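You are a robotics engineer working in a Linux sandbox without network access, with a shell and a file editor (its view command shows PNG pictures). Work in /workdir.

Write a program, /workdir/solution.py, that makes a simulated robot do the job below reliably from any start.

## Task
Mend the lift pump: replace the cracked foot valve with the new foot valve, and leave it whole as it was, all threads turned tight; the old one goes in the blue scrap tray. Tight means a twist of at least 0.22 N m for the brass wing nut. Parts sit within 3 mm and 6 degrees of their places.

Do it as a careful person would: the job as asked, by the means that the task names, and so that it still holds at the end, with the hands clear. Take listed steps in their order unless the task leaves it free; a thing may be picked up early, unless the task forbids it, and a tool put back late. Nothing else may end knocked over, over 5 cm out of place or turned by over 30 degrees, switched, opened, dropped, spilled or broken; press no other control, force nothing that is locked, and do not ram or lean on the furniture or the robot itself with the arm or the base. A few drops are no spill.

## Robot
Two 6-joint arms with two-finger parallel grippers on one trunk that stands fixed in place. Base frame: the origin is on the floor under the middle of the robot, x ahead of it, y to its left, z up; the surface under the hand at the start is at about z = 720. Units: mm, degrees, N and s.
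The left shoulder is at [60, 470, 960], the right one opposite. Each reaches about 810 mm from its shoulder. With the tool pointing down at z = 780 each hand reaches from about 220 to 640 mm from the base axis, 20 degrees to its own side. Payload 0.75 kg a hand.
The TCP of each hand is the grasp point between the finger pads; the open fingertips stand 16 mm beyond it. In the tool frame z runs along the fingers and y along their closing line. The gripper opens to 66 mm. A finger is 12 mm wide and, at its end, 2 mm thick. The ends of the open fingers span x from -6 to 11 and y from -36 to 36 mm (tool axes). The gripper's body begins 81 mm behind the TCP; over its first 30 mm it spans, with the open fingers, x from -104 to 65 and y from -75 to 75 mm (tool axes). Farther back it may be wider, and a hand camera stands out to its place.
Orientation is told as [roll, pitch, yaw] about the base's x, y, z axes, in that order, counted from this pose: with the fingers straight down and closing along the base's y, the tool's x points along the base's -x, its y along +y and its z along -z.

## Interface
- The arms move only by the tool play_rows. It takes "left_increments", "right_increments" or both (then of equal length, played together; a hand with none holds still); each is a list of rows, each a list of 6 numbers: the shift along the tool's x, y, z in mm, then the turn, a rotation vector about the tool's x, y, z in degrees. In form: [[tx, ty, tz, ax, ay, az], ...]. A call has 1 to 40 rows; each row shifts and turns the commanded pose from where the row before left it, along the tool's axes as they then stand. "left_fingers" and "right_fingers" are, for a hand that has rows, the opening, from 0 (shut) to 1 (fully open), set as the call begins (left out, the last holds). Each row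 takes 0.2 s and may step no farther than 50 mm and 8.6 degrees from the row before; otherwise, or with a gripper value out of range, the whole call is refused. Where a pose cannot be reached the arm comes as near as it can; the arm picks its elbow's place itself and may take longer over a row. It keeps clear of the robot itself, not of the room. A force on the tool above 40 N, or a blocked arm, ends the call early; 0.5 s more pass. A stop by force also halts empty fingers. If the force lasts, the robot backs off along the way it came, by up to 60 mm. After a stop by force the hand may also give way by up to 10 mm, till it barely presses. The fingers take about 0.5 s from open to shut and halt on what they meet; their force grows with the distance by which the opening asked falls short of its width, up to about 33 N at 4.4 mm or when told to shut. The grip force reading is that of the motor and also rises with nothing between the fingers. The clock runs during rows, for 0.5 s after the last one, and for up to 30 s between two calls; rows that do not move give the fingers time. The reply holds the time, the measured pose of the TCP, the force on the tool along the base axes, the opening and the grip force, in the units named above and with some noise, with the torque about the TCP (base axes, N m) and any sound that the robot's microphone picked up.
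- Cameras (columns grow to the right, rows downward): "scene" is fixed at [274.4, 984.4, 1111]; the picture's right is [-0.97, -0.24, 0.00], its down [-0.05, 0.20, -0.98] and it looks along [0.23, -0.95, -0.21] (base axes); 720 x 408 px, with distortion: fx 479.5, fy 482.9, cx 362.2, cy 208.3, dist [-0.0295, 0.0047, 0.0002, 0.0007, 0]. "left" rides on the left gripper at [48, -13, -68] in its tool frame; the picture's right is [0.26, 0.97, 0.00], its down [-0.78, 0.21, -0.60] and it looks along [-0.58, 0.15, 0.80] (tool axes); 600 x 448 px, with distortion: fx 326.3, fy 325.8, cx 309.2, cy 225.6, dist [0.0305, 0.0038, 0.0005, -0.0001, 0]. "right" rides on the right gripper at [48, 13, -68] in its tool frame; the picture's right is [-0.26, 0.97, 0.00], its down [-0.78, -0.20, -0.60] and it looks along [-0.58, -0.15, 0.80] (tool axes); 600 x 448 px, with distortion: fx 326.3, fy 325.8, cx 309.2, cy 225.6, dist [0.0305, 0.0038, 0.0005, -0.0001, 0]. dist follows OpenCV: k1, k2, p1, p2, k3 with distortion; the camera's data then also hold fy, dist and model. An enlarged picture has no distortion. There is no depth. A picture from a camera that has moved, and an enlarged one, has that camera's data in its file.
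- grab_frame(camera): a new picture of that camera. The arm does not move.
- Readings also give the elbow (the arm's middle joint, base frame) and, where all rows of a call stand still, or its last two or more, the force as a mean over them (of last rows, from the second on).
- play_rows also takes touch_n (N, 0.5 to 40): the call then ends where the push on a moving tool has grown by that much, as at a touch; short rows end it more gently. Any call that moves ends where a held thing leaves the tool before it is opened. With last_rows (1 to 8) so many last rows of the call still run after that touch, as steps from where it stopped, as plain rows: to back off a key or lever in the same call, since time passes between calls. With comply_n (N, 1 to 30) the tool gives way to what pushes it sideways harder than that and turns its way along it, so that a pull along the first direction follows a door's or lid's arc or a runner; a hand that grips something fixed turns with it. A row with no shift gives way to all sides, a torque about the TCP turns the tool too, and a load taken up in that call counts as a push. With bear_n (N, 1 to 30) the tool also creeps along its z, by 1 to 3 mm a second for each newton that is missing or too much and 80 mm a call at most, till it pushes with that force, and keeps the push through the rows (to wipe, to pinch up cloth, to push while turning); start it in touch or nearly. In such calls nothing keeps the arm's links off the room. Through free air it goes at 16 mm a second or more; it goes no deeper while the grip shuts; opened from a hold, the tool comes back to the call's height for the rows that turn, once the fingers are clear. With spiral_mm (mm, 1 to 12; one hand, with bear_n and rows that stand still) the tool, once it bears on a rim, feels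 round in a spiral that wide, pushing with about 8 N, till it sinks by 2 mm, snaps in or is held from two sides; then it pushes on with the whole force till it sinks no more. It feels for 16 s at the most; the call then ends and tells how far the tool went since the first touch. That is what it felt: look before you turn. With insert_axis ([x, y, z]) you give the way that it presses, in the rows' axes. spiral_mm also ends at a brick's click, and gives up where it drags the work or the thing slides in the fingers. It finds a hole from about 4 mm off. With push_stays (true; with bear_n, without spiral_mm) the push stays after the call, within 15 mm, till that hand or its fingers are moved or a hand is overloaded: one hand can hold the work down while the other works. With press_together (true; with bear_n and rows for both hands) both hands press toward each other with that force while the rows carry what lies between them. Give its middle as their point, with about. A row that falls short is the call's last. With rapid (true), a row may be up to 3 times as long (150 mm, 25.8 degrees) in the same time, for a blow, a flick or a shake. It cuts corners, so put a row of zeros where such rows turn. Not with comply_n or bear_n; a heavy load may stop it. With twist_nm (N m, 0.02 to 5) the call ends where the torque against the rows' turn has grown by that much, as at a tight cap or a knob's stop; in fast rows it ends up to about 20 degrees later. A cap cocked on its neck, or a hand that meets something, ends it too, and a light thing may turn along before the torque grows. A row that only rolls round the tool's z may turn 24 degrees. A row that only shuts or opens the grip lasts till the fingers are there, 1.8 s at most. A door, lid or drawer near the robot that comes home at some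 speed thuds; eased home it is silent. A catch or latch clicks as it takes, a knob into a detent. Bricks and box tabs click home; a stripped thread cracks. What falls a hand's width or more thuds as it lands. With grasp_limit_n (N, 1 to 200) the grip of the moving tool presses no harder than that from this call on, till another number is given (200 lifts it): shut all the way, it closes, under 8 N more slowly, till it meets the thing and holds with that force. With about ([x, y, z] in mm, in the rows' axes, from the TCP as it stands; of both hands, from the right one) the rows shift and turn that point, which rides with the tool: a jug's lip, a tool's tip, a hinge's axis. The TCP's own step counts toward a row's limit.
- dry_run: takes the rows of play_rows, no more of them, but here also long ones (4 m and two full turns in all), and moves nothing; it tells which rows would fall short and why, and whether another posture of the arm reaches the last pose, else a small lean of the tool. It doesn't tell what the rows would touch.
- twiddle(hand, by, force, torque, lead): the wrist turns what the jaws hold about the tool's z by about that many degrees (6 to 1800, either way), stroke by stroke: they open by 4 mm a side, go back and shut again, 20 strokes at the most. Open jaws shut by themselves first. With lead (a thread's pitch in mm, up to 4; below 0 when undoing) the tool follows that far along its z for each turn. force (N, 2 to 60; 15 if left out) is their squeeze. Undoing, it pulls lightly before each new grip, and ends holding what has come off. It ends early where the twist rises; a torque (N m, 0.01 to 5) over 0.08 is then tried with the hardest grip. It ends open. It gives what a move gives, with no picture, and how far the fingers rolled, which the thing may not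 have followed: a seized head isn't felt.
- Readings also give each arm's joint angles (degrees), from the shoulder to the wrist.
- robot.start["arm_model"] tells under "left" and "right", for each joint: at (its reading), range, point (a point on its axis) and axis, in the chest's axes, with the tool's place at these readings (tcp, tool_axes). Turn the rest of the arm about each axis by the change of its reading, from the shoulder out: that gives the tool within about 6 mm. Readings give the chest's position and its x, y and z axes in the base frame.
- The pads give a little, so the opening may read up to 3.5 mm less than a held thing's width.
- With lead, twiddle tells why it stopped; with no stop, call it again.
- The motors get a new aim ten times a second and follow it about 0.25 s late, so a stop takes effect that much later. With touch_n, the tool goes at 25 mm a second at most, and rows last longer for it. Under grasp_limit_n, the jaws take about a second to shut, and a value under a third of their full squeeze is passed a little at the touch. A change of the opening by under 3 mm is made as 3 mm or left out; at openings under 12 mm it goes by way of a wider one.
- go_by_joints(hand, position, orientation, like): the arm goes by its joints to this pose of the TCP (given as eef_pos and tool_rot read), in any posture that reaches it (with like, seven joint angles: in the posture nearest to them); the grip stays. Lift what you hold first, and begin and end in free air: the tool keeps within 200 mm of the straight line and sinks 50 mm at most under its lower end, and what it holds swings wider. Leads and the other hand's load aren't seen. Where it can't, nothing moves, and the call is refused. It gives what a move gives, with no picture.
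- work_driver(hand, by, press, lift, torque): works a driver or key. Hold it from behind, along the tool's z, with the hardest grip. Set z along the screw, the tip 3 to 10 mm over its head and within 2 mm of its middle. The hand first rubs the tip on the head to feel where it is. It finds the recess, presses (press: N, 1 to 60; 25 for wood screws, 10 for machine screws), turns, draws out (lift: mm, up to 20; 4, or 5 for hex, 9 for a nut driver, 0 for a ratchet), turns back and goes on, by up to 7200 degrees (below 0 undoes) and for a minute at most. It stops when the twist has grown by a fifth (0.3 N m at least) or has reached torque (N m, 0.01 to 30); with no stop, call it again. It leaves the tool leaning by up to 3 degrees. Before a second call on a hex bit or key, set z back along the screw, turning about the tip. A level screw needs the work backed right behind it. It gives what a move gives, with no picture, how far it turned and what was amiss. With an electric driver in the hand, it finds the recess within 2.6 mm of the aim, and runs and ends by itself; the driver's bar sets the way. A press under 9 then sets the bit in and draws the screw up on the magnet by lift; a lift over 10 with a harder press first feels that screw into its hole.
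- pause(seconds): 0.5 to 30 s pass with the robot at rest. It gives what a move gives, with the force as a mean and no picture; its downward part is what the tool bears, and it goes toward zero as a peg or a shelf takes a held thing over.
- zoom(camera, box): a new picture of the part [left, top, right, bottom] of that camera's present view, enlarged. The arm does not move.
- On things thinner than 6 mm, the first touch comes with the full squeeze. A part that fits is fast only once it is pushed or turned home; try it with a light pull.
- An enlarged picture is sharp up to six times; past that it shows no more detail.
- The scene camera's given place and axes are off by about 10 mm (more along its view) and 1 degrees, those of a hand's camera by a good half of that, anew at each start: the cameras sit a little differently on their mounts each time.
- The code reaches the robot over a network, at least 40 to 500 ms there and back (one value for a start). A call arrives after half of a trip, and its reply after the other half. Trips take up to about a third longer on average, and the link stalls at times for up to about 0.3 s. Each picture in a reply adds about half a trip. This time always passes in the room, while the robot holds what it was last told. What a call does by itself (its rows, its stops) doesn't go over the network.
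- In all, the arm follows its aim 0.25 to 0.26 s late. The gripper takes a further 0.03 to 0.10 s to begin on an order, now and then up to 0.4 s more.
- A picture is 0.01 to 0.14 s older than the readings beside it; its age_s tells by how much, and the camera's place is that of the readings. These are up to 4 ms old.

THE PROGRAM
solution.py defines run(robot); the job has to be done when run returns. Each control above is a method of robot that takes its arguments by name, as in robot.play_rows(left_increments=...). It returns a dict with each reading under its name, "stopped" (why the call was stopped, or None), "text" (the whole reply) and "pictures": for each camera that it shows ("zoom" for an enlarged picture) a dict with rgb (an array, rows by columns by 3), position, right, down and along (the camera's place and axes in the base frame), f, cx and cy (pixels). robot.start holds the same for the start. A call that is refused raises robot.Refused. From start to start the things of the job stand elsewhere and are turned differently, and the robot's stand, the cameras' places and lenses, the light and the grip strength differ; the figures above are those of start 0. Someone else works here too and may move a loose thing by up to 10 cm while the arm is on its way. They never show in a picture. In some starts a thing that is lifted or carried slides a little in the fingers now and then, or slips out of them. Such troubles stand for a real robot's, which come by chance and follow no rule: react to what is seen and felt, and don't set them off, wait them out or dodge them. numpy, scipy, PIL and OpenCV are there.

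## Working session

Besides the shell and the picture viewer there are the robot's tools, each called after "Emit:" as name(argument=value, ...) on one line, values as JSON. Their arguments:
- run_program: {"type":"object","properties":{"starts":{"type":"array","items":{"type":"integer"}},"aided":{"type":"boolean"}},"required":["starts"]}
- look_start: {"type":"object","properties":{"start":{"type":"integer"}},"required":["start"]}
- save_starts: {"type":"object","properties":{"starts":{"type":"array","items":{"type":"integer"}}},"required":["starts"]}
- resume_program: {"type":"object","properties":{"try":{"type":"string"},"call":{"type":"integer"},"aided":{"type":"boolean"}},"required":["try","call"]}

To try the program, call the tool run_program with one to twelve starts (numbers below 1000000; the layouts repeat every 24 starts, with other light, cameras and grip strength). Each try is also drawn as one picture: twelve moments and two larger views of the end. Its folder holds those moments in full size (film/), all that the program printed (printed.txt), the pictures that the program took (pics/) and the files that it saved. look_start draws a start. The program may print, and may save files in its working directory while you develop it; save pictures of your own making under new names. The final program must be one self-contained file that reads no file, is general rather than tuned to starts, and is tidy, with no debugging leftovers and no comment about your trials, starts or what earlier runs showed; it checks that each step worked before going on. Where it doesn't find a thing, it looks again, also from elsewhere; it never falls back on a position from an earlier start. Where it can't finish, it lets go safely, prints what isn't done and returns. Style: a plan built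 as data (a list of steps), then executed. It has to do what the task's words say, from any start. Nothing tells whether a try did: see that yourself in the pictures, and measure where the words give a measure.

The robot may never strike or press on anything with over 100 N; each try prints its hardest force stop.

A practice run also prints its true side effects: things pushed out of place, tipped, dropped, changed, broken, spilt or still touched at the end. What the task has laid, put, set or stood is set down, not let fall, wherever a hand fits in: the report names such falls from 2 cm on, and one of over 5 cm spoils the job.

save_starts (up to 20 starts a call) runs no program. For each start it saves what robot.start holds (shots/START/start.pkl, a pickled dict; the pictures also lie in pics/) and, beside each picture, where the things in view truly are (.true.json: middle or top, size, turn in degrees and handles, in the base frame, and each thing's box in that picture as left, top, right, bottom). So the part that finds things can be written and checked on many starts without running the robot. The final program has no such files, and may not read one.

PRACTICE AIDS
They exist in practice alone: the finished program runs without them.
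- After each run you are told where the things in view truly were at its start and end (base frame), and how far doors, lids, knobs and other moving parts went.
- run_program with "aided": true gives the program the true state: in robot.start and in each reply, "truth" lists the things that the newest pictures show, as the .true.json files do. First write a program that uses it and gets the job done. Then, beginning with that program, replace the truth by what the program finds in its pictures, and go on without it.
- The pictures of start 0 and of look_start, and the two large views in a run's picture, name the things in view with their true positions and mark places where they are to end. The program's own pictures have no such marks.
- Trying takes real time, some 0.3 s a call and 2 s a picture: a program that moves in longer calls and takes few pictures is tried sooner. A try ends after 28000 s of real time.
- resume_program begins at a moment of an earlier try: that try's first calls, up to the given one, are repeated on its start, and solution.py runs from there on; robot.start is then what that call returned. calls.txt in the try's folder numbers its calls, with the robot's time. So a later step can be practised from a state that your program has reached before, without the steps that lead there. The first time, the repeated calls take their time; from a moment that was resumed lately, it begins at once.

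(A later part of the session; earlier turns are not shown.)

```bash
cd /workdir && cat src/e_arm.py src/f_bench.py
```

```text
# ---------------------------------------------------------------- the arm

class Trouble(Exception):
    """Something did not work."""


class Slip(Trouble):
    """A part has left the fingers."""


class Chain:
    """The arm's six joints as the robot describes them."""
    USED = [0, 1, 3, 4, 5, 6]

    def __init__(self, start, hand):
        model, chest = start["arm_model"][hand], np.array(start["chest position"], float)
        self.tool = pose(model["tcp"] + chest, Rot.from_matrix(np.array(model["tool_axes"]).T).as_rotvec(degrees=True))
        self.zero = np.array(model["at"])[self.USED]
        self.points = np.array(model["point"])[self.USED] + chest
        self.axes = np.array(model["axis"])[self.USED]
        self.points[5], self.axes[5] = self.tool[:3, 3], self.tool[:3, 2] * (self.axes[5] @ self.tool[:3, 2])
        self.axes /= norm(self.axes)[:, None]

    def forward(self, q):
        """The tool's pose and how it moves with each joint, per degree."""
        T, points, axes = np.eye(4), [], []
        turns = Rot.from_rotvec(self.axes * (q - self.zero)[:, None], degrees=True).as_matrix()
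        for point, axis, R in zip(self.points, self.axes, turns):
            points.append(apply(T, point))
            axes.append(T[:3, :3] @ axis)
            joint = np.eye(4)
            joint[:3, :3], joint[:3, 3] = R, point - R @ point
            T = T @ joint
        T = T @ self.tool
        return T, np.vstack([np.radians(np.cross(axes, T[:3, 3] - points)).T, np.transpose(axes)])

    def inverse(self, goal, q):
        for _ in range(20):
            T, J = self.forward(q)
            step = np.linalg.solve(J.T @ J + 1e-4 * np.eye(6), J.T @ gap(T, goal))
            q = q + step / max(1.0, np.abs(step).max() / 20)
            if np.abs(step).max() < 1e-2:
                break
        return q


class Calibration:
    """A Kalman filter for where the hand and its camera truly are, given the joint readings."""
    STAND, ZEROS, SAG, MOUNT, LOCAL = slice(0, 6), slice(6, 11), slice(11, 14), slice(14, 20), slice(20, 26)
    LOCAL_SPREAD = np.array([0.6, 0.6, 0.6, 0.2, 0.2, 0.2])

    def __init__(self, chain, origin, mount, mount_cov):
        self.chain, self.stand0, self.mount0 = chain, inv(origin), mount
        self.x = np.zeros(26)
        self.cov = np.diag(np.r_[25, 25, 4, 0.3, 0.3, 6, 1, 1.5, 2.5, 2.5, 2.5, 0.4, 0.4, 0.4,
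                                 np.zeros(6), self.LOCAL_SPREAD] ** 2)
        self.cov[self.MOUNT, self.MOUNT] = mount_cov
        self.last_q = None

    def stand(self, x=None):
        """The robot's base frame in the world."""
        return nudge((self.x if x is None else x)[self.STAND]) @ self.stand0

    def mount(self, x=None):
        """The camera on the hand."""
        return self.mount0 @ nudge((self.x if x is None else x)[self.MOUNT])

    def tool(self, q, x=None):
        x = self.x if x is None else x
        lever = self.chain.forward(q)[1][2, [1, 2, 4]] / 8
        bent = q + np.r_[0, x[self.ZEROS]]
        bent[[1, 2, 4]] += x[self.SAG] * lever
        return self.stand(x) @ self.chain.forward(bent)[0] @ nudge(x[self.LOCAL])

    def camera(self, q, x=None):
        return self.tool(q, x) @ self.mount(x)

    def joints(self, goal, q):
        """The readings at which the tool will truly be at the goal."""
        for _ in range(3):
            q = self.chain.inverse(self.chain.forward(q)[0] @ inv(self.tool(q)) @ goal, q)
        return q

    def expect(self, q):
        """The camera's pose at these readings, and a root of its covariance."""
        kept = 0.0 if self.last_q is None else np.exp(-0.05 - np.abs(q - self.last_q).max() / 25)
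        fade = np.r_[np.ones(20), np.full(6, kept)]
        self.x, self.cov, self.last_q = self.x * fade, self.cov * np.outer(fade, fade), q
        self.cov[self.LOCAL, self.LOCAL] += np.diag(self.LOCAL_SPREAD ** 2) * (1 - kept ** 2)
        camera = self.camera(q)
        self.slopes = np.array([six(inv(camera) @ self.camera(q, self.x + d)) for d in np.eye(26) * 1e-3]).T * 1e3
        self.root = np.linalg.cholesky(self.slopes @ self.cov @ self.slopes.T)
        return camera, self.root

    def learn(self, x, cov):
        """Takes in what a picture said of the pose last expected, in units of that root."""
        gain = self.cov @ np.linalg.solve(self.root, self.slopes).T
        self.x = self.x + gain @ x
        self.cov = self.cov - gain @ (np.eye(6) - cov) @ gain.T


class Arm:
    """Moves one arm to true poses.

    Each joint is a spring that sticks within a band. Its aim is the wanted reading, plus its droop, plus the
    band in the way it goes, plus the stretch that makes the tool push up or down with the wanted force.
    """
    BAND = np.array([0.33, 0.72, 0.5, 0.12, 0.2, 0.3])
    DROOP = np.array([0.0, -0.75, 0.4, 0.0, -0.45, 0.0])
    STIFFNESS = np.array([43.0, 265.0, 227.0, 20.0, 37.0, 22.0])  # N m a radian
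    WRIST, REACH, ROLL = np.array([0.0, 0.0, -200.0]), 592.0, 171.0

    def __init__(self, robot, hand):
        self.robot, self.hand = robot, hand
        self.chain = Chain(robot.start, hand)
        self.heard = []
        self.read(robot.start)
        self.aim, self.droop, self.way, self.load = self.q.copy(), self.DROOP.copy(), np.zeros(6), 0.0
        self.given_mount = inv(self.chain.forward(self.q)[0]) @ View(robot.start["pictures"][hand]).given
        self.calibration = Calibration(self.chain, upright(0, 0, TABLE_Z), self.given_mount, np.eye(6))

    def read(self, reply):
        self.reply = reply
        self.heard += re.findall(r"heard: (.*)", reply["text"])
        T = np.eye(4)
        T[:3, :3] = Rot.from_euler("xyz", self.reading("tool_rot"), degrees=True).as_matrix()
        T = shifted(T @ DOWN, self.reading("eef_pos"))
        q = self.reading("joint angles")[Chain.USED]
        there, J = self.chain.forward(q)
        weight = np.array([0.5, 0.5, 0.5, 0.7, 0.7, 0.7])
        self.q = q + np.linalg.lstsq(np.vstack([J * weight[:, None], np.eye(6)]),
                                     np.r_[gap(there, T) * weight, np.zeros(6)], rcond=None)[0]

    def reading(self, name):
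        return np.array(self.reply[f"{self.hand}_{name}"], float)

    @property
    def opening(self):
        return float(self.reading("grip_width"))

    @property
    def tool(self):
        return self.calibration.tool(self.q)

    @property
    def shoulder(self):
        return apply(self.calibration.stand(), self.chain.points[1])

    def picture(self):
        """A new view of the hand's camera, and the joint readings that go with it."""
        view = View(self.robot.grab_frame(camera=self.hand)["pictures"][self.hand])
        return view, self.chain.inverse(view.given @ inv(self.given_mount), self.q)

    def stretch(self, goal):
        return norm(apply(goal, self.WRIST) - self.shoulder)

    def azimuth(self, point):
        to = np.asarray(point)[:2] - self.shoulder[:2]
        return np.degrees(np.arctan2(to[1], to[0]))

    def roll_at(self, goal):
        """About what the last joint reads at a pose."""
        bias = self.calibration.x[Calibration.ZEROS][-1]
        return wrap(yaw_of(goal) - self.azimuth(apply(goal, self.WRIST)) - bias)

    def within_reach(self, goal):
        """The pose, leant outward about the fingertips by as much as the arm needs to reach it."""
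        pivot = upright(*apply(goal, TIP), self.azimuth(goal[:3, 3]))
        for _ in range(90):
            if self.stretch(goal) <= self.REACH:
                return goal
            goal = pivot @ pose(turn=(0, -0.5, 0)) @ inv(pivot) @ goal
        raise Trouble("a place is out of reach")

    def play(self, aims, opening=None, **options):
        """Plays rows through these joint aims. Gives why it stopped, if it did."""
        if opening is not None:
            options[f"{self.hand}_fingers"] = float(np.clip(opening / FULL_OPENING, 0, 1))
        last, steps = self.aim, []
        for aim in aims:
            whole = six(inv(self.chain.forward(last)[0]) @ self.chain.forward(aim)[0])
            only_roll = np.abs(aim - last)[:5].max() < 1e-9
            rows = abs(aim - last)[5] / 23 if only_roll else max(norm(whole[:3]) / 45, norm(whole[3:]) / 8)
            steps += list(np.linspace(last, aim, max(1, int(np.ceil(rows))) + 1)[1:])
            last = aim
        poses = [self.chain.forward(q)[0] for q in [self.aim] + steps]
        rows = [np.round(six(inv(a) @ b), 5).tolist() for a, b in zip(poses, poses[1:])]
        for first in range(0, len(rows), 40):
            self.read(self.robot.play_rows(**{f"{self.hand}_increments": rows[first:first + 40]}, **options))
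            self.aim = steps[min(first + 40, len(steps)) - 1]
            if self.reply["stopped"]:
                self.aim, self.way = self.q.copy(), np.zeros(6)
                if "left the tool" in self.reply["stopped"]:
                    raise Slip("a part slipped out of the fingers")
                return self.reply["stopped"]
        return None

    def line(self, start, goal, speed):
        """Poses a row apart on the straight way between two, easing in and out."""
        shift = goal[:3, 3] - start[:3, 3]
        spin = wrap(yaw_of(goal) - yaw_of(start))
        spin += 360 * np.round((self.roll_at(goal) - self.roll_at(start) - spin) / 360)
        tilt = turn_of(upright(0, 0, 0, -spin) @ goal @ inv(start))
        n = int(np.ceil(max(norm(shift) / (speed * 0.2), abs(spin) / 7.5, norm(tilt) / 3, 1e-3) * 1.3))
        t = np.arange(1, n + 1) / n
        for s in t - 0.3 * np.sin(2 * np.pi * t) / (2 * np.pi):
            between = upright(0, 0, 0, spin * s) @ pose(turn=tilt * s) @ start
            between[:3, 3] = start[:3, 3] + shift * s
            yield self.within_reach(between)

    def path(self, goals, speed):
        """Joint readings along straight lines through the goals."""
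        path = [self.q]
        for start, goal in zip([self.tool, *goals], goals):
            for between in self.line(start, goal, speed):
                path.append(self.calibration.joints(between, path[-1]))
        return path[1:]

    def offset(self, q, lift=0.0):
        """What to add to the readings q to hold them against the droop, the load and this further force."""
        return self.droop + (self.load + lift) * self.chain.forward(q)[1][2] * 3.283 / self.STIFFNESS

    def follow(self, path, opening=None, learn=0.0, **options):
        """Plays a path of readings. In free air it may learn how far the joints hang back."""
        aims, anchor, run = [], self.q.copy(), np.zeros(6)
        for before, q, after in zip([self.q] + path, path, path[1:] + path[-1:]):
            going = np.abs(after - anchor) > 0.1
            way = np.where(going, np.sign(after - anchor), self.way)
            anchor, run = np.where(going, q, anchor), np.where(way == self.way, run, 0) + np.abs(q - before)
            self.way = way
            aims.append(q + self.offset(q) + way * self.BAND)
        stopped = self.play(aims + aims[-1:], opening, **options)
        if not stopped:
            self.droop += learn * (run > 0.5) * (path[-1] - self.q)
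        return stopped

    def move(self, *goals, speed=150.0, opening=None):
        """Goes through the goals in free air."""
        stopped = self.follow(self.path(goals, speed), opening, learn=0.5)
        if stopped:
            raise Trouble(f"the arm was stopped: {stopped}")
        if norm(self.tool[:3, 3] - self.within_reach(goals[-1])[:3, 3]) > 15:
            raise Trouble("the arm did not get to where it was sent")

    def feel(self, *goals, speed=30.0):
        """Goes through the goals as far as what it touches lets it."""
        return self.follow(self.path(goals, speed))

    def settle(self, goal, within=0.7, tries=3):
        """Comes down on a goal in free air, all joints running, till the readings agree with it."""
        for _ in range(tries):
            off = gap(self.tool, goal)
            if norm(off[:2]) < within and abs(off[2]) < 2 and norm(off[3:]) < 0.8:
                return
            q = self.calibration.joints(goal, self.q)
            back = self.calibration.joints(raised(goal, 15), q) - q
            back = np.where(back < 0, -1, 1) * np.maximum(np.abs(back), 0.8)
            start = [self.q + (q + back - self.q) * s for s in (0.5, 1)]
            stopped = self.follow(start + [q + back * s for s in (1, 0.85, 0.6, 0.35, 0.15, 0.04, 0)], learn=0.85)
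            if stopped:
                raise Trouble(f"the arm was stopped: {stopped}")

    def circle(self, radius, push=0.0):
        """Rubs round in a widening spiral, pushing down with this force, and comes back to the middle."""
        tool, turns, load = self.tool, np.arange(1, 25) / 8, self.load
        reach = radius * np.minimum(0.25 + turns / 2.5, (3 - turns) * 2).clip(0, 1)
        goals = [shifted(tool, (r * np.cos(a), r * np.sin(a), 0)) for r, a in zip(reach, 2 * np.pi * turns)]
        self.load = -push if push else load
        self.follow([self.calibration.joints(goal, self.q) for goal in goals])
        self.load = load

    def bear(self, lift, rows=3):
        """Pulls up (or, below zero, pushes down) with this force from where the tool stands."""
        push = self.chain.forward(self.q)[1][2]
        self.way = np.where(np.abs(push) > 1.5, np.sign(lift * push), 0.0)
        aim = self.q + self.offset(self.q, lift) + self.way * self.BAND
        return self.play([*np.linspace(self.aim, aim, rows + 1)[1:], aim])

    def seek(self, force):
        """Has the robot feel round for the hole under the held part. The stop at the end makes the aim known again."""
        if not self.play([self.aim] * 2, bear_n=force, spiral_mm=4):
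            deeper = self.chain.inverse(self.chain.forward(self.aim)[0] @ pose((0, 0, 30)), self.aim)
            self.play([*np.linspace(self.aim, deeper, 21)[1:]], touch_n=1.5)

    def relax(self):
        self.bear(0.0, 1)

    def roll(self, angle, step=23.0, **options):
        """Turns the last joint alone; above zero is to the left, seen from above."""
        n, self.way[5] = int(np.ceil(abs(angle) / step)), np.sign(angle)
        return self.play([self.aim + np.eye(6)[5] * angle * k / n for k in range(1, n + 1)], **options)

    def grip(self, opening, **options):
        self.play([self.aim] * 3, opening, **options)
        return self.opening


# ---------------------------------------------------------------- knowing where things are

# How far a part may be from where it is thought to be: along and about its own x, y and z.
FIXED = np.zeros(6)
SEATED = np.array([0.7, 0.7, 0.4, 0.3, 0.3, 2.0])
SHIFTED = np.array([1.5, 1.5, 3.0, 1.0, 1.0, 5.0])
ON_ROD = np.array([0.3, 0.3, 0.5, 0.3, 0.3, 12.0])
SLIDING = np.array([0.7, 0.7, 5.0, 0.3, 0.3, 0.0])
ON_TABLE = np.array([10.0, 10.0, 0.0, 0.0, 0.0, 10.0])
RIDING = np.array([0.4, 0.4, 0.3, 0.3, 0.3, 3.0])
HANGING = np.array([0.7, 0.7, 3.0, 1.5, 0.5, 2.0])
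IN_HAND = np.array([2.0, 0.8, 2.0, 1.0, 2.5, 4.0])  # in the tool's axes, at the fingertips
HAND = "hand"

# The hand keeps out from behind the pump, where the leaflet leans, and off the robot's own stand.
BEHIND_PUMP = np.array([(62 + 0.55 * z, y, z) for z in range(0, 340, 14) for y in range(-230, 231, 14)])
OWN_STAND = np.array([(x, y, z) for y in range(-640, 641, 16)
                      for x, z in ((185, 790), (185, 815), (185, 840), (160, 840), (140, 840), (140, 880), (140, 920))])


def kind_of(name):
    return name.split()[-1]


class Bench:
    """Where each part is thought to be: in the world, in the hand, or riding on another part."""

    def __init__(self, arm):
        self.arm, self.carriers = arm, {}
        self.places = {name: seat for name, seat in SEATS.items() if name != "new valve"}

    def where(self, name, places=None, tool=None):
        T, carrier = (places or self.places)[name], self.carriers.get(name)
        if carrier == HAND:
            return (self.arm.tool if tool is None else tool) @ T
        return T if carrier is None else self.where(carrier, places, tool) @ T

    def put(self, name, T, carrier=None):
        """Notes that a part has this pose in the world and from now on moves with the carrier."""
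        frame = self.arm.tool if carrier == HAND else self.where(carrier) if carrier else np.eye(4)
        self.places[name], self.carriers[name] = inv(frame) @ T, carrier

    def riders(self, carrier):
        direct = [name for name, its in self.carriers.items() if its == carrier]
        return direct + [name for rider in direct for name in self.riders(rider)]

    def fit(self, shot, loose, guess, error, eye=None):
        """Fits the camera and the loose parts, each free by its six spreads, to a picture."""
        view, q = shot
        calibration = self.arm.calibration
        camera, root, mount = calibration.camera(q), calibration.root, calibration.mount()
        known = {**self.places, **guess}
        traced = list(dict.fromkeys([*loose, *(rider for name in loose for rider in self.riders(name)), "base"]))
        names = traced + [name for name in known if name not in traced]
        spreads = np.array([*loose.values()]).reshape(-1, 6)
        fingers = finger_bodies(mount, self.arm.opening)

        def places(x):
            moves = np.zeros(spreads.shape)
            moves[spreads > 0] = x[6:] * spreads[spreads > 0]
            return {**known, **{name: pose(TIP) @ nudge(move) @ pose(-TIP) @ known[name] if loose[name] is IN_HAND
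                                else known[name] @ nudge(move) for name, move in zip(loose, moves)}}

        def bodies(x):
            there, moved = camera @ nudge(root @ x[:6]), places(x)
            tool, from_world = there @ inv(mount), inv(there)
            return [(SHAPES[name], from_world @ self.where(name, moved, tool)) for name in names] + fingers

        x = np.zeros(6 + np.count_nonzero(spreads))
        if eye is not None:
            x[:6] = np.linalg.solve(root, six(inv(camera) @ eye))
        reaches = narrowing(view, norm(apply(bodies(x)[0][1], BOUNDS[names[0]].middle)), error)
        fit = Fit(view, bodies, len(traced), x, reaches)
        fit.names, fit.places, fit.guess = traced, places(fit.x), guess
        fit.own = {name: [traced.index(part) for part in (name, *self.riders(name))] for name in traced}
        return fit

    def look(self, loose, error=4.0, guesses=({},), shot=None, eye=None):
        """Takes in what a picture shows of the loose parts. Gives the names of those that it shows."""
        shot = shot or self.arm.picture()
        calibration = self.arm.calibration
        calibration.expect(shot[1])
        guesses = [{**{name: SEATS[name] for name in loose if loose[name] is SEATED}, **guess} for guess in guesses]
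        fit = max((self.fit(shot, loose, guess, error, eye) for guess in guesses), key=lambda f: f.merit(f.own[f.names[0]]))
        seen = [name for name in loose if fit.shows(fit.own[name])]
        if len(seen) < len(loose):
            guess = {name: T for name, T in fit.guess.items() if name in seen}
            fit = self.fit(shot, {name: loose[name] for name in seen}, guess, error, eye)
        if not fit.shows():
            return []
        mount = calibration.mount()
        calibration.learn(fit.x[:6], fit.cov[:6, :6])
        for name in seen:
            in_hand = self.carriers.get(name) == HAND
            self.places[name] = (calibration.mount() @ inv(mount) if in_hand else np.eye(4)) @ fit.places[name]
        return seen + ["base"] * fit.shows(fit.own["base"])

    def hints(self, name, shot, middle, reach):
        """Where on the table, within reach of the middle, a picture has the colours of a part."""
        kind = kind_of(name)
        twins = [self.where(other)[:3, 3] for other in self.places if other != name and kind_of(other) == kind]
        return [(x, y) for x, y in spots(shot[0], self.arm.calibration.camera(shot[1]), MARKS[kind], middle, reach, 3)
                if all(norm(twin - (x, y, 0)) > 20 for twin in twins)]

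    def spot(self, name, shot, hints):
        """Tries a part on the table at each of these places."""
        guesses = [{name: upright(x, y, 0, yaw)} for x, y in hints for yaw in YAWS[kind_of(name)]]
        error = 4 + BOUNDS[name].radius / 4
        return bool(guesses) and name in self.look({name: ON_TABLE}, error, guesses, shot)

    def obstacles(self, but=()):
        """Points on all that stands about, but for these parts and what the hand carries."""
        skipped = {*but, *self.riders(HAND), *(rider for name in but for rider in self.riders(name))}
        return np.vstack([BEHIND_PUMP, apply(self.arm.calibration.stand(), OWN_STAND),
                          *(apply(self.where(name), SKINS[name]) for name in self.places if name not in skipped)])

    def room(self, tool, opening, points, cargo=()):
        """How near the hand at a pose, and the cargo in it, comes to the points."""
        local = apply(inv(tool), points[norm(points - tool[:3, 3]) < 280])
        beside = np.c_[local[:, 0], np.abs(local[:, 1]) - opening / 2, local[:, 2]]
        body = HANDS[self.arm.hand]
        lowest = min(apply(tool, hull.points)[:, 2].min() for hull in body)
        return min(lowest, *(hull.distance(local) for hull in body), *(hull.distance(beside) for hull in FINGERS[1]),
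                   *(BOUNDS[name].distance(apply(inv(self.where(name, tool=np.eye(4))), local)) for name in cargo))

    def is_tight(self, tool, opening):
        return self.room(tool, opening, self.obstacles(), self.riders(HAND)) < 11

    def travel(self, goal, opening=None):
        """Goes up as little as needed, across, and down to the goal."""
        arm, points, cargo = self.arm, self.obstacles(), self.riders(HAND)
        start, widest = arm.tool, max(arm.opening, opening or 0)
        for height in max(start[2, 3], goal[2, 3]) + np.arange(0, 330, 15):
            up, over = raised(start, height - start[2, 3]), raised(goal, height - goal[2, 3])
            if all(self.room(T, widest, points, cargo) > 12 for T in arm.line(up, over, 100)):
                break
        else:
            raise Trouble("the hand finds no free way")
        if height > start[2, 3] and self.is_tight(start, arm.opening):
            arm.move(up, speed=70)
            up = arm.tool
        if height > goal[2, 3] and self.is_tight(goal, opening or arm.opening):
            arm.move(up, over, opening=opening)
            arm.settle(arm.within_reach(over), 1.0)
            arm.move(goal, speed=60)
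        else:
            arm.move(up, over, goal, opening=opening)
```

```bash
cd /workdir && cat src/g_hand.py
```

```text
# ---------------------------------------------------------------- handling parts

class Grip(NamedTuple):
    tips: float  # height of the fingertips over the part's underside
    forward: float  # where the part's axis lies on the tool's x
    width: float
    opening: float
    approach: float  # how far over the grip the fingers are clear of the part
    weight: float = 0.0
    yaws: tuple = tuple(range(0, 360, 15))


GRIPS = {
    "knob": Grip(18, 3, 34.5, 60, 24),
    "plunger": Grip(119, 3, 9, 34, 17),
    "nut": Grip(5, 0, 17.3, 49, 22, yaws=(90, 270)),
    "barrel": Grip(85, 2, 55, FULL_OPENING, 34, 5.5, (90, 270)),
    "valve": Grip(13, 3, 20.5, 33, 16, yaws=tuple(range(0, 360, 5))),
}
SEARCH_PLACES = np.array([(-170, 40), (-110, -260), (-110, 230), (-230, -120)])
LEANS = (0, -6, -12, -16, -20, -24, -28)


def hand_at(x, y, tips, yaw, lean=0.0, forward=0.0):
    """The tool's pose with its fingertips at this height, leant about their closing line."""
    return upright(x, y, tips, yaw) @ pose(turn=(0, lean, 0)) @ DOWN @ pose((-forward, 0, -TIP[2]))


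def grasp_of(name, yaw, lean):
    """The tool's pose in a part's own frame."""
    grip = GRIPS[kind_of(name)]
    return hand_at(0, 0, grip.tips, yaw, lean, grip.forward)


def any_way_round(T):
    return [T @ upright(0, 0, 0, yaw) for yaw in range(0, 360, 5)]


def standing(T):
    """The pose of a part that stands on the table under this one."""
    return upright(T[0, 3], T[1, 3], 0, yaw_of(T))


class Handler:
    """Finds, takes, carries and places parts."""

    def __init__(self, arm):
        self.arm, self.bench = arm, Bench(arm)
        self.last, self.taken_from = "knob", SEATS["knob"]

    @property
    def held(self):
        return next(iter(self.bench.riders(HAND)), None)

    def grips(self, name):
        return abs(self.arm.opening - GRIPS[kind_of(name)].width) < 4

    def on_table(self, name):
        return name != self.held and self.bench.where(name)[2, 3] < 10

    def anchors(self):
        """The pump's parts that are in their seats; they help to tell where the camera is."""
        return {name: SEATED for name in ("head", "barrel") if self.in_seat(name, 6)}

    def in_seat(self, name, within=2.5):
        off = gap(self.bench.where(name), SEATS[name])
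        return norm(off[:3]) < within and name not in self.bench.riders(HAND)

    def watch(self, point, tips, yaws=range(0, 360, 30)):
        """Takes a picture of a point on the table from this height."""
        points = self.bench.obstacles()
        views = [hand_at(point[0], point[1], tips, yaw, forward=-back) for yaw in yaws for back in (55, 120)]
        best = max(views, key=lambda T: self.ease(T, self.arm.opening, points, self.bench.riders(HAND), 0.1))
        self.bench.travel(best)
        return self.arm.picture()

    def find(self, name, near=None):
        """Seeks a part on the table: where it was last, wherever its colours show, and all over the space by the pump."""
        near = self.bench.where(name)[:2, 3] if near is None and name in self.bench.places else near
        ahead = SEARCH_PLACES if near is None else [near, *sorted(SEARCH_PLACES, key=lambda place: norm(place - near))]
        ahead, visited = list(ahead) * 2, []
        while ahead and len(visited) < 14:
            place = ahead.pop(0)
            again = any(norm(np.subtract(place, other)) < 30 for other in visited)
            visited.append(place)
            try:
                shot = self.watch(place, 260, (-90, 90)) if again else self.watch(place, 210)
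            except Trouble:
                continue
            hints = [hint for hint in self.bench.hints(name, shot, place, 330) if hint[0] < 120]
            if self.bench.spot(name, shot, hints):
                return
            ahead = [hint for hint in hints[:1] if all(norm(np.subtract(hint, other)) > 40 for other in visited)] + ahead
        raise Trouble(f"the {name} is nowhere to be seen")

    def sight(self, name):
        """Looks for a part at or near its known place."""
        bench, shot = self.bench, self.arm.picture()
        there = bench.where(name)
        if there[2, 3] < 10:
            return (name in bench.look({name: ON_TABLE}, 6, shot=shot)
                    or bench.spot(name, shot, bench.hints(name, shot, there[:2, 3], 130)))
        if kind_of(name) == "nut":
            return self.sight_nut(name, shot)
        anchors = {other: SEATED for other in self.anchors() if other not in (name, *bench.riders(name))}
        if name in ("plunger", "knob"):
            guesses = [{name: raised(SEATS[name], height)} for height in np.linspace(0, PLUNGER_STROKE, 7)]
            return name in bench.look({name: SLIDING, **anchors}, 4, guesses, shot)
        return name in bench.look({name: SEATED if self.in_seat(name, 6) else SHIFTED, **anchors}, shot=shot)

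    def sight_nut(self, nut, shot):
        """Measures how high a nut is on its tie rod and how its wings stand."""
        bench = self.bench
        there = bench.where(nut)
        on_rod = upright(*SEATS[nut][:2, 3], there[2, 3], yaw_of(there))
        guesses = [{nut: on_rod @ upright(0, 0, 0, yaw)} for yaw in (0, -25, 25, -55, 55, 90)]
        return nut in bench.look({nut: ON_ROD, **self.anchors()}, 3, guesses, shot)

    def ease(self, tool, opening, points, cargo=(), strain=3.0):
        """How well the hand fits at a pose: its room in mm, less for a long reach or a far turn of the wrist."""
        arm, roll = self.arm, self.arm.roll_at(tool)
        return (min(self.bench.room(tool, opening, points, cargo), 22) - strain * max(0, arm.stretch(tool) - arm.REACH + 2)
                - 3 * max(0, abs(roll) - 160) - 0.01 * abs(roll) - 0.015 * abs(roll - arm.q[5]))

    def choose_grasp(self, name, destinations, rise):
        """The most upright grasp that has room, and reach to rise this far, here and at one of the destinations."""
        grip, points, there = GRIPS[kind_of(name)], self.bench.obstacles([name]), self.bench.where(name)

        def ease(tool):
            return min(self.ease(raised(tool, height), grip.opening, points) for height in (0, rise))

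        rated = []
        for lean in LEANS:
            grasps = sorted((grasp_of(name, yaw, lean) for yaw in grip.yaws), key=lambda G: -ease(there @ G))
            for G in grasps[:1 if len(grip.yaws) > 2 else 2]:
                both = min(ease(there @ G), max(ease(T @ G) for T in destinations or [there]))
                rated.append((min(both, 8) + 0.02 * both - 0.12 * abs(lean), G))
            if max(rating for rating, _ in rated) > 5:
                break
        rating, grasp = max(rated, key=lambda pair: pair[0])
        if rating < -6:
            raise Trouble(f"the hand has no room at the {name}")
        return grasp

    def adjust(self, goal, within, name):
        """Moves the hand a short way to a goal over a part, as exactly as the room about it allows."""
        arm, bench = self.arm, self.bench
        if bench.room(raised(goal, 15), arm.opening, bench.obstacles([name]), bench.riders(HAND)) > 11:
            return arm.settle(goal, within)
        for _ in range(3):
            off = gap(arm.tool, goal)
            if norm(off[:2]) > max(within, 1.2) or abs(off[2]) > 2:
                arm.move(goal, speed=40)

    def close_in(self, name, choose):
        """Brings the open fingers round a part, looking twice on the way. `choose` gives the grasp."""
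        arm, bench, grip, self.last = self.arm, self.bench, GRIPS[kind_of(name)], name
        for _ in range(5):
            grasp = choose()
            hover = raised(bench.where(name) @ grasp, grip.approach)
            bench.travel(raised(hover, 25), grip.opening)
            if not self.sight(name):
                self.find(name)
                continue
            off = gap(hover, raised(bench.where(name) @ grasp, grip.approach))
            if norm(off[:3]) > 20 or abs(off[5]) > 20:
                continue
            self.adjust(raised(bench.where(name) @ grasp, grip.approach), 1.5, name)
            if self.sight(name) and norm(arm.tool[:2, 3] - (bench.where(name) @ grasp)[:2, 3]) < 6:
                self.adjust(raised(bench.where(name) @ grasp, grip.approach), 1.2, name)
                arm.feel(bench.where(name) @ grasp, speed=40)
                return
        raise Trouble(f"the hand could not be lined up with the {name}")

    def shut_on(self, name):
        self.arm.grip(0)
        if not self.grips(name):
            raise Trouble(f"the fingers missed the {name}")

    def take(self, name, destinations=(), rise=30.0):
        self.close_in(name, lambda: self.choose_grasp(name, destinations, rise))
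        self.shut_on(name)
        self.hold(name)

    def pick_up(self, name, destinations=(), rise=30.0):
        """Takes a part off the table, unless it is in the hand already."""
        if self.held != name:
            self.take(name, destinations, rise)
            self.arm.move(raised(self.arm.tool, 28), speed=60)
        self.check_hold()

    def hold(self, name):
        """Notes that the part is in the hand, midway between the fingers."""
        self.taken_from = self.bench.where(name)
        self.bench.put(name, self.taken_from, HAND)
        self.bench.places[name][1, 3] = 0
        self.arm.load = GRIPS[kind_of(name)].weight

    def check_hold(self, others=None):
        """Measures how the held part sits in the fingers."""
        name = self.held
        loose = {name: IN_HAND, **({"head": RIDING} if name == "barrel" else {}), **(others or {})}
        if not (self.grips(name) and (name in self.bench.look(loose, 4) or name in self.bench.look(loose, 10))):
            raise Trouble(f"the {name} is not in the fingers as it should be")

    def tool_for(self, name, T):
        """The tool's pose that gives the held part this one."""
        return T @ inv(self.bench.where(name, tool=np.eye(4)))

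    def easiest(self, name, poses, strain=3.0):
        points, opening = self.bench.obstacles(), GRIPS[kind_of(name)].opening
        return max(poses, key=lambda T: self.ease(self.tool_for(name, T), opening, points, strain=strain))

    def back_off(self, name):
        """Opens the fingers and draws them up clear of the part."""
        arm, grip = self.arm, GRIPS[kind_of(name)]
        arm.load = 0.0
        arm.relax()
        arm.grip(grip.opening)
        arm.move(raised(arm.tool, grip.approach + 12), speed=60)

    def free_place(self, name):
        """A place on the table near the pump that leaves the hand room, both there and at all other things."""
        arm, bench = self.arm, self.bench
        points = np.vstack([apply(bench.where(other), SKINS[other])[::3] for other in bench.places
                            if other not in bench.riders(HAND)])
        need = np.where(points[:, 2] > 70, 105, 55) if name != "barrel" else np.where(points[:, 2] > 70, 150, 115)
        rated = []
        for x, y in ((x, y) for x in range(-280, 1, 20) for y in range(-260, 261, 20)):
            ahead = apply(inv(arm.calibration.stand()), (x, y, 0))[0]
            stretch = arm.stretch(hand_at(x, y, 100 + 100 * (name == "barrel"), 0))
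            spare = min((norm(points[:, :2] - (x, y)) - need).min(), ahead - 310, arm.REACH - 25 - stretch, stretch - 290)
            rated.append((min(spare, 15) * 4 - 0.5 * np.hypot(x, y), x, y))
        return upright(*max(rated)[1:], 0)

    def set_down(self, name, place):
        """Lowers the held part till it stands, and lets it go."""
        arm, bench = self.arm, self.bench
        bench.travel(self.tool_for(name, raised(place, 40)))
        self.check_hold()
        arm.move(self.tool_for(name, raised(place, 10)), speed=60)
        sunk = raised(arm.tool, place[2, 3] - 5 - apply(bench.where(name), SKINS[name])[:, 2].min())
        arm.load = 0.0
        arm.feel(sunk)
        bench.put(name, raised(standing(bench.where(name)), place[2, 3]))
        self.back_off(name)

    def park(self, name):
        if self.held == name:
            self.set_down(name, self.easiest(name, any_way_round(self.free_place(name))))
        if not self.sight(name):
            self.find(name)

    def line_up(self, name, T, within, others=None):
        """Brings the held part to a pose in free air, by sight."""
        for _ in range(4):
            self.check_hold(others)
            off = gap(self.bench.where(name), T)
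            if norm(off[:2]) < within and abs(off[2]) < 2.5 and norm(off[3:]) < 1.5:
                return
            self.adjust(self.tool_for(name, T), within * 0.7, name)

    def lower(self, name, seat, force):
        """Lowers the held part straight to the height of its seat and presses it. Gives how high it stays."""
        arm, there = self.arm, self.bench.where(name)
        arm.feel(raised(arm.tool, seat[2, 3] - there[2, 3]), speed=20)
        arm.bear(-force - arm.load)
        return self.bench.where(name)[2, 3] - seat[2, 3]

    def insert(self, name, seat, force, within):
        """Lowers the held part to its seat, feeling round where it stays on a rim. Tells whether it is in."""
        if self.lower(name, seat, force) > within:
            self.arm.seek(force)
            self.arm.bear(-force - self.arm.load)
        self.check_hold(self.anchors())
        off = gap(self.bench.where(name), seat)
        return abs(off[2]) < within and norm(off[:2]) < 3.5

    def recover(self, trouble):
        """Gets the hand clear after a trouble, and finds a part that has left the fingers."""
        arm, bench, name = self.arm, self.bench, self.held
        if name and self.grips(name) and not isinstance(trouble, Slip):
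            arm.feel(raised(arm.tool, 15))
            return
        if name:
            fell_at = bench.where(name)[:2, 3]
            bench.put(name, self.taken_from)
        self.back_off(self.last)
        if name and not (norm(fell_at - self.taken_from[:2, 3]) < 40 and self.sight(name)):
            self.find(name, fell_at)
```

```bash
cd /workdir && cat src/h_job.py
```

```text
# ---------------------------------------------------------------- the job

PITCH, THREAD_TOP, TIGHT_READING, BARREL_LIFT = 1.25, 159.4, 0.65, 34.0
BARREL_EXIT, TRAY_FLOOR = (-100, 0, 5), 4.0
NUTS = ("left nut", "right nut")


def start_looking(robot):
    """Finds the pump, takes the nearer arm for the work, and learns where its camera sits."""
    arms = [Arm(robot, hand) for hand in ("left", "right")]
    for view, doubt in first_views(robot, arms):
        fit = find_pump(view, raised(view.given, -TABLE_Z), doubt, (500, 0), 550, range(0, 360, 45))
        if fit:
            break
    else:
        raise Trouble("the pump is nowhere to be seen")
    arm, idle = sorted(arms, key=lambda a: norm(a.shoulder[:2] - fit.pump[:2, 3]))
    if abs(idle.tool[1, 3] - idle.shoulder[1]) > 100:
        idle.move(hand_at(380, idle.shoulder[1], max(idle.tool[2, 3] - TIP[2], 300), 0))
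    arm.calibration = Calibration(arm.chain, raised(fit.pump, TABLE_Z), arm.given_mount, np.eye(6))
    return arm


def first_views(robot, arms):
    """Pictures of the table, from more and more places, with how far off each camera may be."""
    scene, hand = [10, 10, 12, 1, 1, 1], [10, 10, 10, 3, 3, 3]
    yield View(robot.start["pictures"]["scene"]), scene
    yield View(robot.grab_frame(camera="scene")["pictures"]["scene"]), scene
    for share in (0.7, 0.35, 1.0):
        for arm in arms:
            arm.move(hand_at(330, share * arm.shoulder[1], 330, 0))
            yield arm.picture()[0], hand


class Job(Handler):
    """The steps of the repair. Each raises Trouble unless it has worked."""

    def measure_pump(self):
        """Learns where the camera sits on the hand, and where the hand truly is, from all sides of the pump."""
        arm, bench = self.arm, self.bench
        for x, y, yaw in ((-150, 0, 0), (-130, 130, -60), (-130, -130, 60), (-220, 0, 0)):
            arm.move(hand_at(x, y, 280, yaw), opening=FULL_OPENING)
            shots = [(arm.picture(), arm.opening)]
            arm.grip(24)
            shots.append((arm.picture(), arm.opening))
            arm.grip(FULL_OPENING)
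            mount = find_mount([(shot[0], opening) for shot, opening in shots], arm.given_mount)
            (view, q), _ = shots[0]
            fit = mount and find_pump(view, arm.calibration.tool(q) @ mount[0], [4, 4, 4, 3, 3, 3], (0, 0), 250, (0, -25, 25))
            if fit:
                break
        else:
            raise Trouble("the hand's camera does not find the pump")
        arm.calibration = Calibration(arm.chain, inv(arm.calibration.stand()) @ fit.pump, *mount)
        good = "base" in bench.look(self.anchors(), shot=(view, q), eye=inv(fit.pump) @ fit.camera)
        for x, y, tips, yaw in ((-60, 130, 225, -75), (-90, -110, 225, 75), (-120, 0, 190, 0)):
            bench.travel(hand_at(x, y, tips, yaw))
            good += "base" in bench.look(self.anchors(), 12)
        if good < 3:
            raise Trouble("the pictures of the pump do not agree")

    def find_loose_things(self):
        self.find("new valve")
        self.find("tray")

    def pull_knob(self):
        """The knob is a push fit: it draws the plunger up to the head, then comes off."""
        arm, bench = self.arm, self.bench
        self.take("knob", rise=90)
        start = raised(arm.tool, SEATS["knob"][2, 3] - bench.where("knob")[2, 3])
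        arm.load = 4.0
        arm.feel(raised(start, PLUNGER_STROKE))
        arm.load = 0.0
        top = arm.tool
        for pull in (15, 20, 25, 30, 34):
            stopped = arm.bear(pull, 5)
            if stopped or arm.tool[2, 3] > top[2, 3] + 12:
                break
        bench.put("plunger", raised(SEATS["plunger"], PLUNGER_STROKE))
        if arm.tool[2, 3] < top[2, 3] + 10:
            raise Trouble("the knob does not come off")
        arm.move(raised(start, PLUNGER_STROKE + 32))
        self.check_hold()

    def take_off(self, name, loosen, *things):
        """Frees a part from the pump, unless it is free already, and stands it on the table."""
        if self.held != name and not self.on_table(name):
            loosen(self, *things)
        self.park(name)

    def lower_plunger(self):
        arm, bench = self.arm, self.bench
        self.take("plunger", [SEATS["plunger"]], 0)
        arm.load = -4.0
        self.lower("plunger", SEATS["plunger"], 8)
        bench.put("plunger", raised(SEATS["plunger"], bench.where("plunger")[2, 3] - SEATS["plunger"][2, 3]))
        self.back_off("plunger")
        if not (self.sight("plunger") and self.in_seat("plunger", 4)):
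            raise Trouble("the plunger is not down")

    def nut_grasp(self, nut, way):
        """The grasp across a nut's wings that leaves the wrist most room to turn this way."""
        there = self.bench.where(nut)
        grasps = [grasp_of(nut, yaw, 0) for yaw in GRIPS["nut"].yaws]
        return min((G for G in grasps if abs(self.arm.roll_at(there @ G)) < self.arm.ROLL),
                   key=lambda G: way * self.arm.roll_at(there @ G))

    def regrip(self, nut, way):
        """Lets a nut go, rolls the open fingers back round it, and takes it anew."""
        arm, bench = self.arm, self.bench
        arm.relax()
        arm.grip(GRIPS["nut"].opening)
        for first in (True, False):
            goal = bench.where(nut) @ self.nut_grasp(nut, way)
            angle = arm.roll_at(goal) - arm.roll_at(arm.tool)
            if abs(angle) > 6:
                arm.roll(angle)
            if first and not self.sight(nut):
                self.back_off(nut)
                raise Trouble(f"the {nut} is not seen on its tie rod")
        for _ in range(2):
            off = gap(arm.tool, goal)
            if norm(off[:2]) > 1.6 or abs(off[2]) > 2.2:
                arm.feel(goal)
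        self.shut_on(nut)

    def turn(self, nut, angle, **options):
        """Turns the gripped nut by this angle, or as far as the wrist can."""
        arm, bench = self.arm, self.bench
        before, there = arm.q[5], bench.where(nut)
        stopped = arm.roll(np.clip(angle, -arm.ROLL - before, arm.ROLL - before), **options)
        done = arm.q[5] - before
        height = np.clip(there[2, 3] + PITCH * done / 360, SEATS[nut][2, 3], THREAD_TOP)
        bench.put(nut, upright(*SEATS[nut][:2, 3], height, yaw_of(there) + done))
        return stopped

    def comes_off(self, nut):
        """Tries a light pull on the gripped nut."""
        arm, bench = self.arm, self.bench
        arm.relax()
        tool, there = arm.tool, bench.where(nut)
        arm.bear(7)
        rise = arm.tool[2, 3] - tool[2, 3]
        if rise < 5:
            arm.relax()
            return False
        bench.put(nut, arm.tool @ inv(tool) @ there)
        self.hold(nut)
        arm.feel(raised(tool, 30))
        return True

    def unscrew(self, nut):
        self.close_in(nut, lambda: self.nut_grasp(nut, 1))
        self.shut_on(nut)
        for _ in range(20):
            self.turn(nut, 180)
            if self.bench.where(nut)[2, 3] > THREAD_TOP - 1.5 and self.comes_off(nut):
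                return self.check_hold()
            self.regrip(nut, 1)
        raise Trouble(f"the {nut} does not come off")

    def lift_barrel(self):
        """The head and the plunger ride on the barrel: up off the tie rods, then out between them."""
        arm, bench = self.arm, self.bench
        bench.put("barrel", SEATS["barrel"])
        for name in ("head", "plunger"):
            bench.put(name, SEATS[name], "barrel")
        self.take("barrel", rise=BARREL_LIFT)
        for _ in range(3):
            arm.feel(raised(arm.tool, SEATS["barrel"][2, 3] + BARREL_LIFT - bench.where("barrel")[2, 3]))
            self.check_hold()
            if bench.where("head")[2, 3] > ROD_TOP + 7:
                return arm.move(shifted(arm.tool, BARREL_EXIT), speed=80)
        raise Trouble("the barrel does not come up")

    def scrap_old_valve(self):
        arm, bench, name = self.arm, self.bench, "old valve"
        if self.held != name:
            self.find("tray")
        self.pick_up(name)
        for _ in range(5):
            tray = bench.where("tray")
            places = [T for x in (0, -6, 6) for y in (0, -15, 15) for T in any_way_round(tray @ upright(x, y, TRAY_FLOOR))[::3]]
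            place = self.easiest(name, places, strain=0.3)
            bench.travel(self.tool_for(name, raised(place, 90)))
            if not self.sight("tray"):
                self.find("tray")
            elif norm(gap(tray, bench.where("tray"))[:2]) < 12:
                break
        else:
            raise Trouble("the hand could not be lined up with the tray")
        self.set_down(name, bench.where("tray") @ inv(tray) @ place)
        self.sight(name)

    def seat_new_valve(self):
        arm, bench, name = self.arm, self.bench, "new valve"
        self.pick_up(name, any_way_round(SEATS[name]))
        seat = self.easiest(name, any_way_round(SEATS[name]))
        bench.travel(self.tool_for(name, raised(seat, 20)))
        for _ in range(4):
            self.line_up(name, raised(seat, 18), 1.3)
            over = arm.tool
            if self.insert(name, seat, 4, 2.5):
                break
            arm.feel(over)
        else:
            raise Trouble("the new valve does not go into its seat")
        bench.put(name, bench.where(name))
        self.back_off(name)
        if not (self.sight(name) and self.in_seat(name)):
            raise Trouble("the new valve is not in its seat")

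    def head_is_threaded(self):
        """Whether both ears of the head are down over the tie rods, not hanging on their ends."""
        if "head" not in self.bench.look({"head": HANGING}, 5):
            raise Trouble("the head is not seen")
        return apply(self.bench.where("head"), [(0, side * ROD_Y, 0) for side in SIDES])[:, 2].max() < ROD_TOP - 2

    def thread_head(self):
        """Lowers the barrel till the head that rides on it has taken both tie rods."""
        arm, bench = self.arm, self.bench
        for _ in range(5):
            self.line_up("head", upright(0, 0, ROD_TOP + 6), 0.8)
            over, riding = arm.tool, bench.places["head"]
            arm.feel(raised(over, ROD_TOP - 6 - bench.where("head")[2, 3]), speed=20)
            for radius in (2.0, 3.5, None):
                if self.head_is_threaded():
                    return
                if radius:
                    arm.circle(radius)
            arm.feel(over)
            bench.places["head"] = riding
        raise Trouble("the head does not go over the tie rods")

    def seat_barrel(self):
        arm, bench, name = self.arm, self.bench, "barrel"
        self.pick_up(name, [SEATS[name]], BARREL_LIFT)
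        over = raised(SEATS["head"], BARREL_LIFT)
        bench.travel(shifted(self.tool_for("head", over), BARREL_EXIT))
        self.check_hold()
        arm.move(raised(self.tool_for("head", over), 5), speed=60)
        self.thread_head()
        for _ in range(4):
            arm.feel(self.tool_for(name, raised(SEATS[name], 12)), speed=20)
            if self.insert(name, SEATS[name], 6, 2.5):
                break
        else:
            raise Trouble("the barrel does not go into its seat")
        for part in ("head", name):
            bench.put(part, bench.where(part))
        bench.put("plunger", SEATS["plunger"])
        self.back_off(name)
        if not all(self.sight(part) and self.in_seat(part) for part in ("head", name)):
            raise Trouble("the barrel and its head are not down")

    def start_nut(self, nut):
        """Sets a nut on its tie rod and turns it till the thread holds."""
        arm, bench = self.arm, self.bench
        self.pick_up(nut)
        ways = any_way_round(upright(*SEATS[nut][:2, 3], THREAD_TOP))
        start = self.easiest(nut, [T for T in ways if 60 < arm.roll_at(self.tool_for(nut, T)) < 160])
        bench.travel(self.tool_for(nut, raised(start, 25)))
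        for _ in range(5):
            self.line_up(nut, raised(start, 8), 1.0, self.anchors())
            over = arm.tool
            if not self.insert(nut, start, 6, 1.3):
                arm.feel(raised(over, 4))
                continue
            self.turn(nut, -120)
            if not self.comes_off(nut):
                return
        raise Trouble(f"the {nut} does not take its thread")

    def run_down(self, nut):
        """Runs a nut down to just over the head, which one tight nut alone would tip."""
        for _ in range(20):
            self.regrip(nut, -1)
            angle = (self.bench.where(nut)[2, 3] - SEATS[nut][2, 3] - 0.25) / PITCH * 360
            if angle < 20 or self.turn(nut, -min(angle, 180), twist_nm=0.25) or angle < 150:
                return self.back_off(nut)
        raise Trouble(f"the {nut} does not run down")

    def is_tight(self, nut):
        """Turns the gripped nut on in small steps till the wrist feels the full twist."""
        for _ in range(20):
            if abs(self.arm.reading("wrist_torque")[2]) > TIGHT_READING:
                return True
            self.turn(nut, -4)
        return False

    def tighten(self, nut):
        arm, bench = self.arm, self.bench
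        if norm(arm.tool[:3, 3] - (bench.where(nut) @ self.nut_grasp(nut, -1))[:3, 3]) > 8:
            self.close_in(nut, lambda: self.nut_grasp(nut, -1))
        for _ in range(20):
            self.regrip(nut, -1)
            near = bench.where(nut)[2, 3] < SEATS[nut][2, 3] + 1.5
            if self.turn(nut, -180, step=10 if near else 23, twist_nm=0.25) and self.is_tight(nut):
                break
        else:
            raise Trouble(f"the {nut} does not get tight")
        self.back_off(nut)
        if not (self.sight(nut) and self.in_seat(nut, 1.5)):
            raise Trouble(f"the {nut} is tight but not down")

    def put_knob_on(self):
        arm, bench, name = self.arm, self.bench, "knob"
        self.pick_up(name, any_way_round(SEATS[name]))
        seat = self.easiest(name, any_way_round(SEATS[name]))
        bench.travel(self.tool_for(name, raised(seat, 40)))
        arm.heard.clear()
        for _ in range(4):
            self.line_up(name, raised(seat, 22), 1.0, self.anchors())
            over = arm.tool
            if self.insert(name, seat, 8, 8):
                bench.put(name, bench.where(name))
                return self.back_off(name)
            arm.feel(over)
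        raise Trouble("the knob does not go over the plunger's rod")

    def press_knob(self):
        """Presses on the knob with shut fingertips, harder and harder, till it snaps home."""
        arm, bench = self.arm, self.bench
        tip = bench.where("knob")[2, 3] + SKINS["knob"][:, 2].max()
        top = arm.within_reach(hand_at(0, 0, tip, yaw_of(arm.tool), forward=TIP[0]))
        bench.travel(raised(top, 12), 0)
        arm.settle(raised(top, 8), 1.5)
        arm.feel(top, speed=20)
        for force in (8, 14, 20, 26, 31, 35):
            if any("snap" in sound for sound in arm.heard) or arm.bear(-force, 4):
                break
        arm.relax()
        arm.move(raised(top, 30), speed=60)
        arm.grip(FULL_OPENING)
        if not (self.sight("knob") and self.in_seat("knob", 2.5)):
            raise Trouble("the knob is not home")

    def inspect(self):
        """Looks the pump over from both sides, then the tray, and leaves the hand clear of all."""
        bench, parts = self.bench, ["barrel", "head", "knob", *NUTS]
        seen = set()
        for x, y, yaw in ((-90, -110, 60), (-60, 130, -75), (-130, 0, 0)):
            bench.travel(hand_at(x, y, 250, yaw))
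            seen |= set(bench.look({name: ON_ROD if name in NUTS else SHIFTED for name in parts}))
        for name in parts:
            askew = name in ("barrel", "head") and abs(yaw_of(bench.where(name))) > 6
            if name not in seen or askew or not self.in_seat(name, 3):
                raise Trouble(f"the {name} is not in its place")


PLAN = [
    ("measure the pump", Job.measure_pump),
    ("find the new valve and the tray", Job.find_loose_things),
    ("pull the knob off", Job.take_off, "knob", Job.pull_knob),
    ("push the plunger down", Job.lower_plunger),
    ("unscrew the left wing nut", Job.take_off, "left nut", Job.unscrew, "left nut"),
    ("unscrew the right wing nut", Job.take_off, "right nut", Job.unscrew, "right nut"),
    ("lift off the barrel with its head and plunger", Job.take_off, "barrel", Job.lift_barrel),
    ("lay the cracked valve in the tray", Job.scrap_old_valve),
    ("seat the new valve", Job.seat_new_valve),
    ("put the barrel back with its head and plunger", Job.seat_barrel),
    ("start the left wing nut", Job.start_nut, "left nut"),
    ("run the left wing nut down", Job.run_down, "left nut"),
    ("start the right wing nut", Job.start_nut, "right nut"),
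    ("screw the right wing nut tight", Job.tighten, "right nut"),
    ("screw the left wing nut tight", Job.tighten, "left nut"),
    ("try the right wing nut again", Job.tighten, "right nut"),
    ("put the knob on the plunger", Job.put_knob_on),
    ("press the knob home", Job.press_knob),
    ("look the pump over", Job.inspect),
]
```

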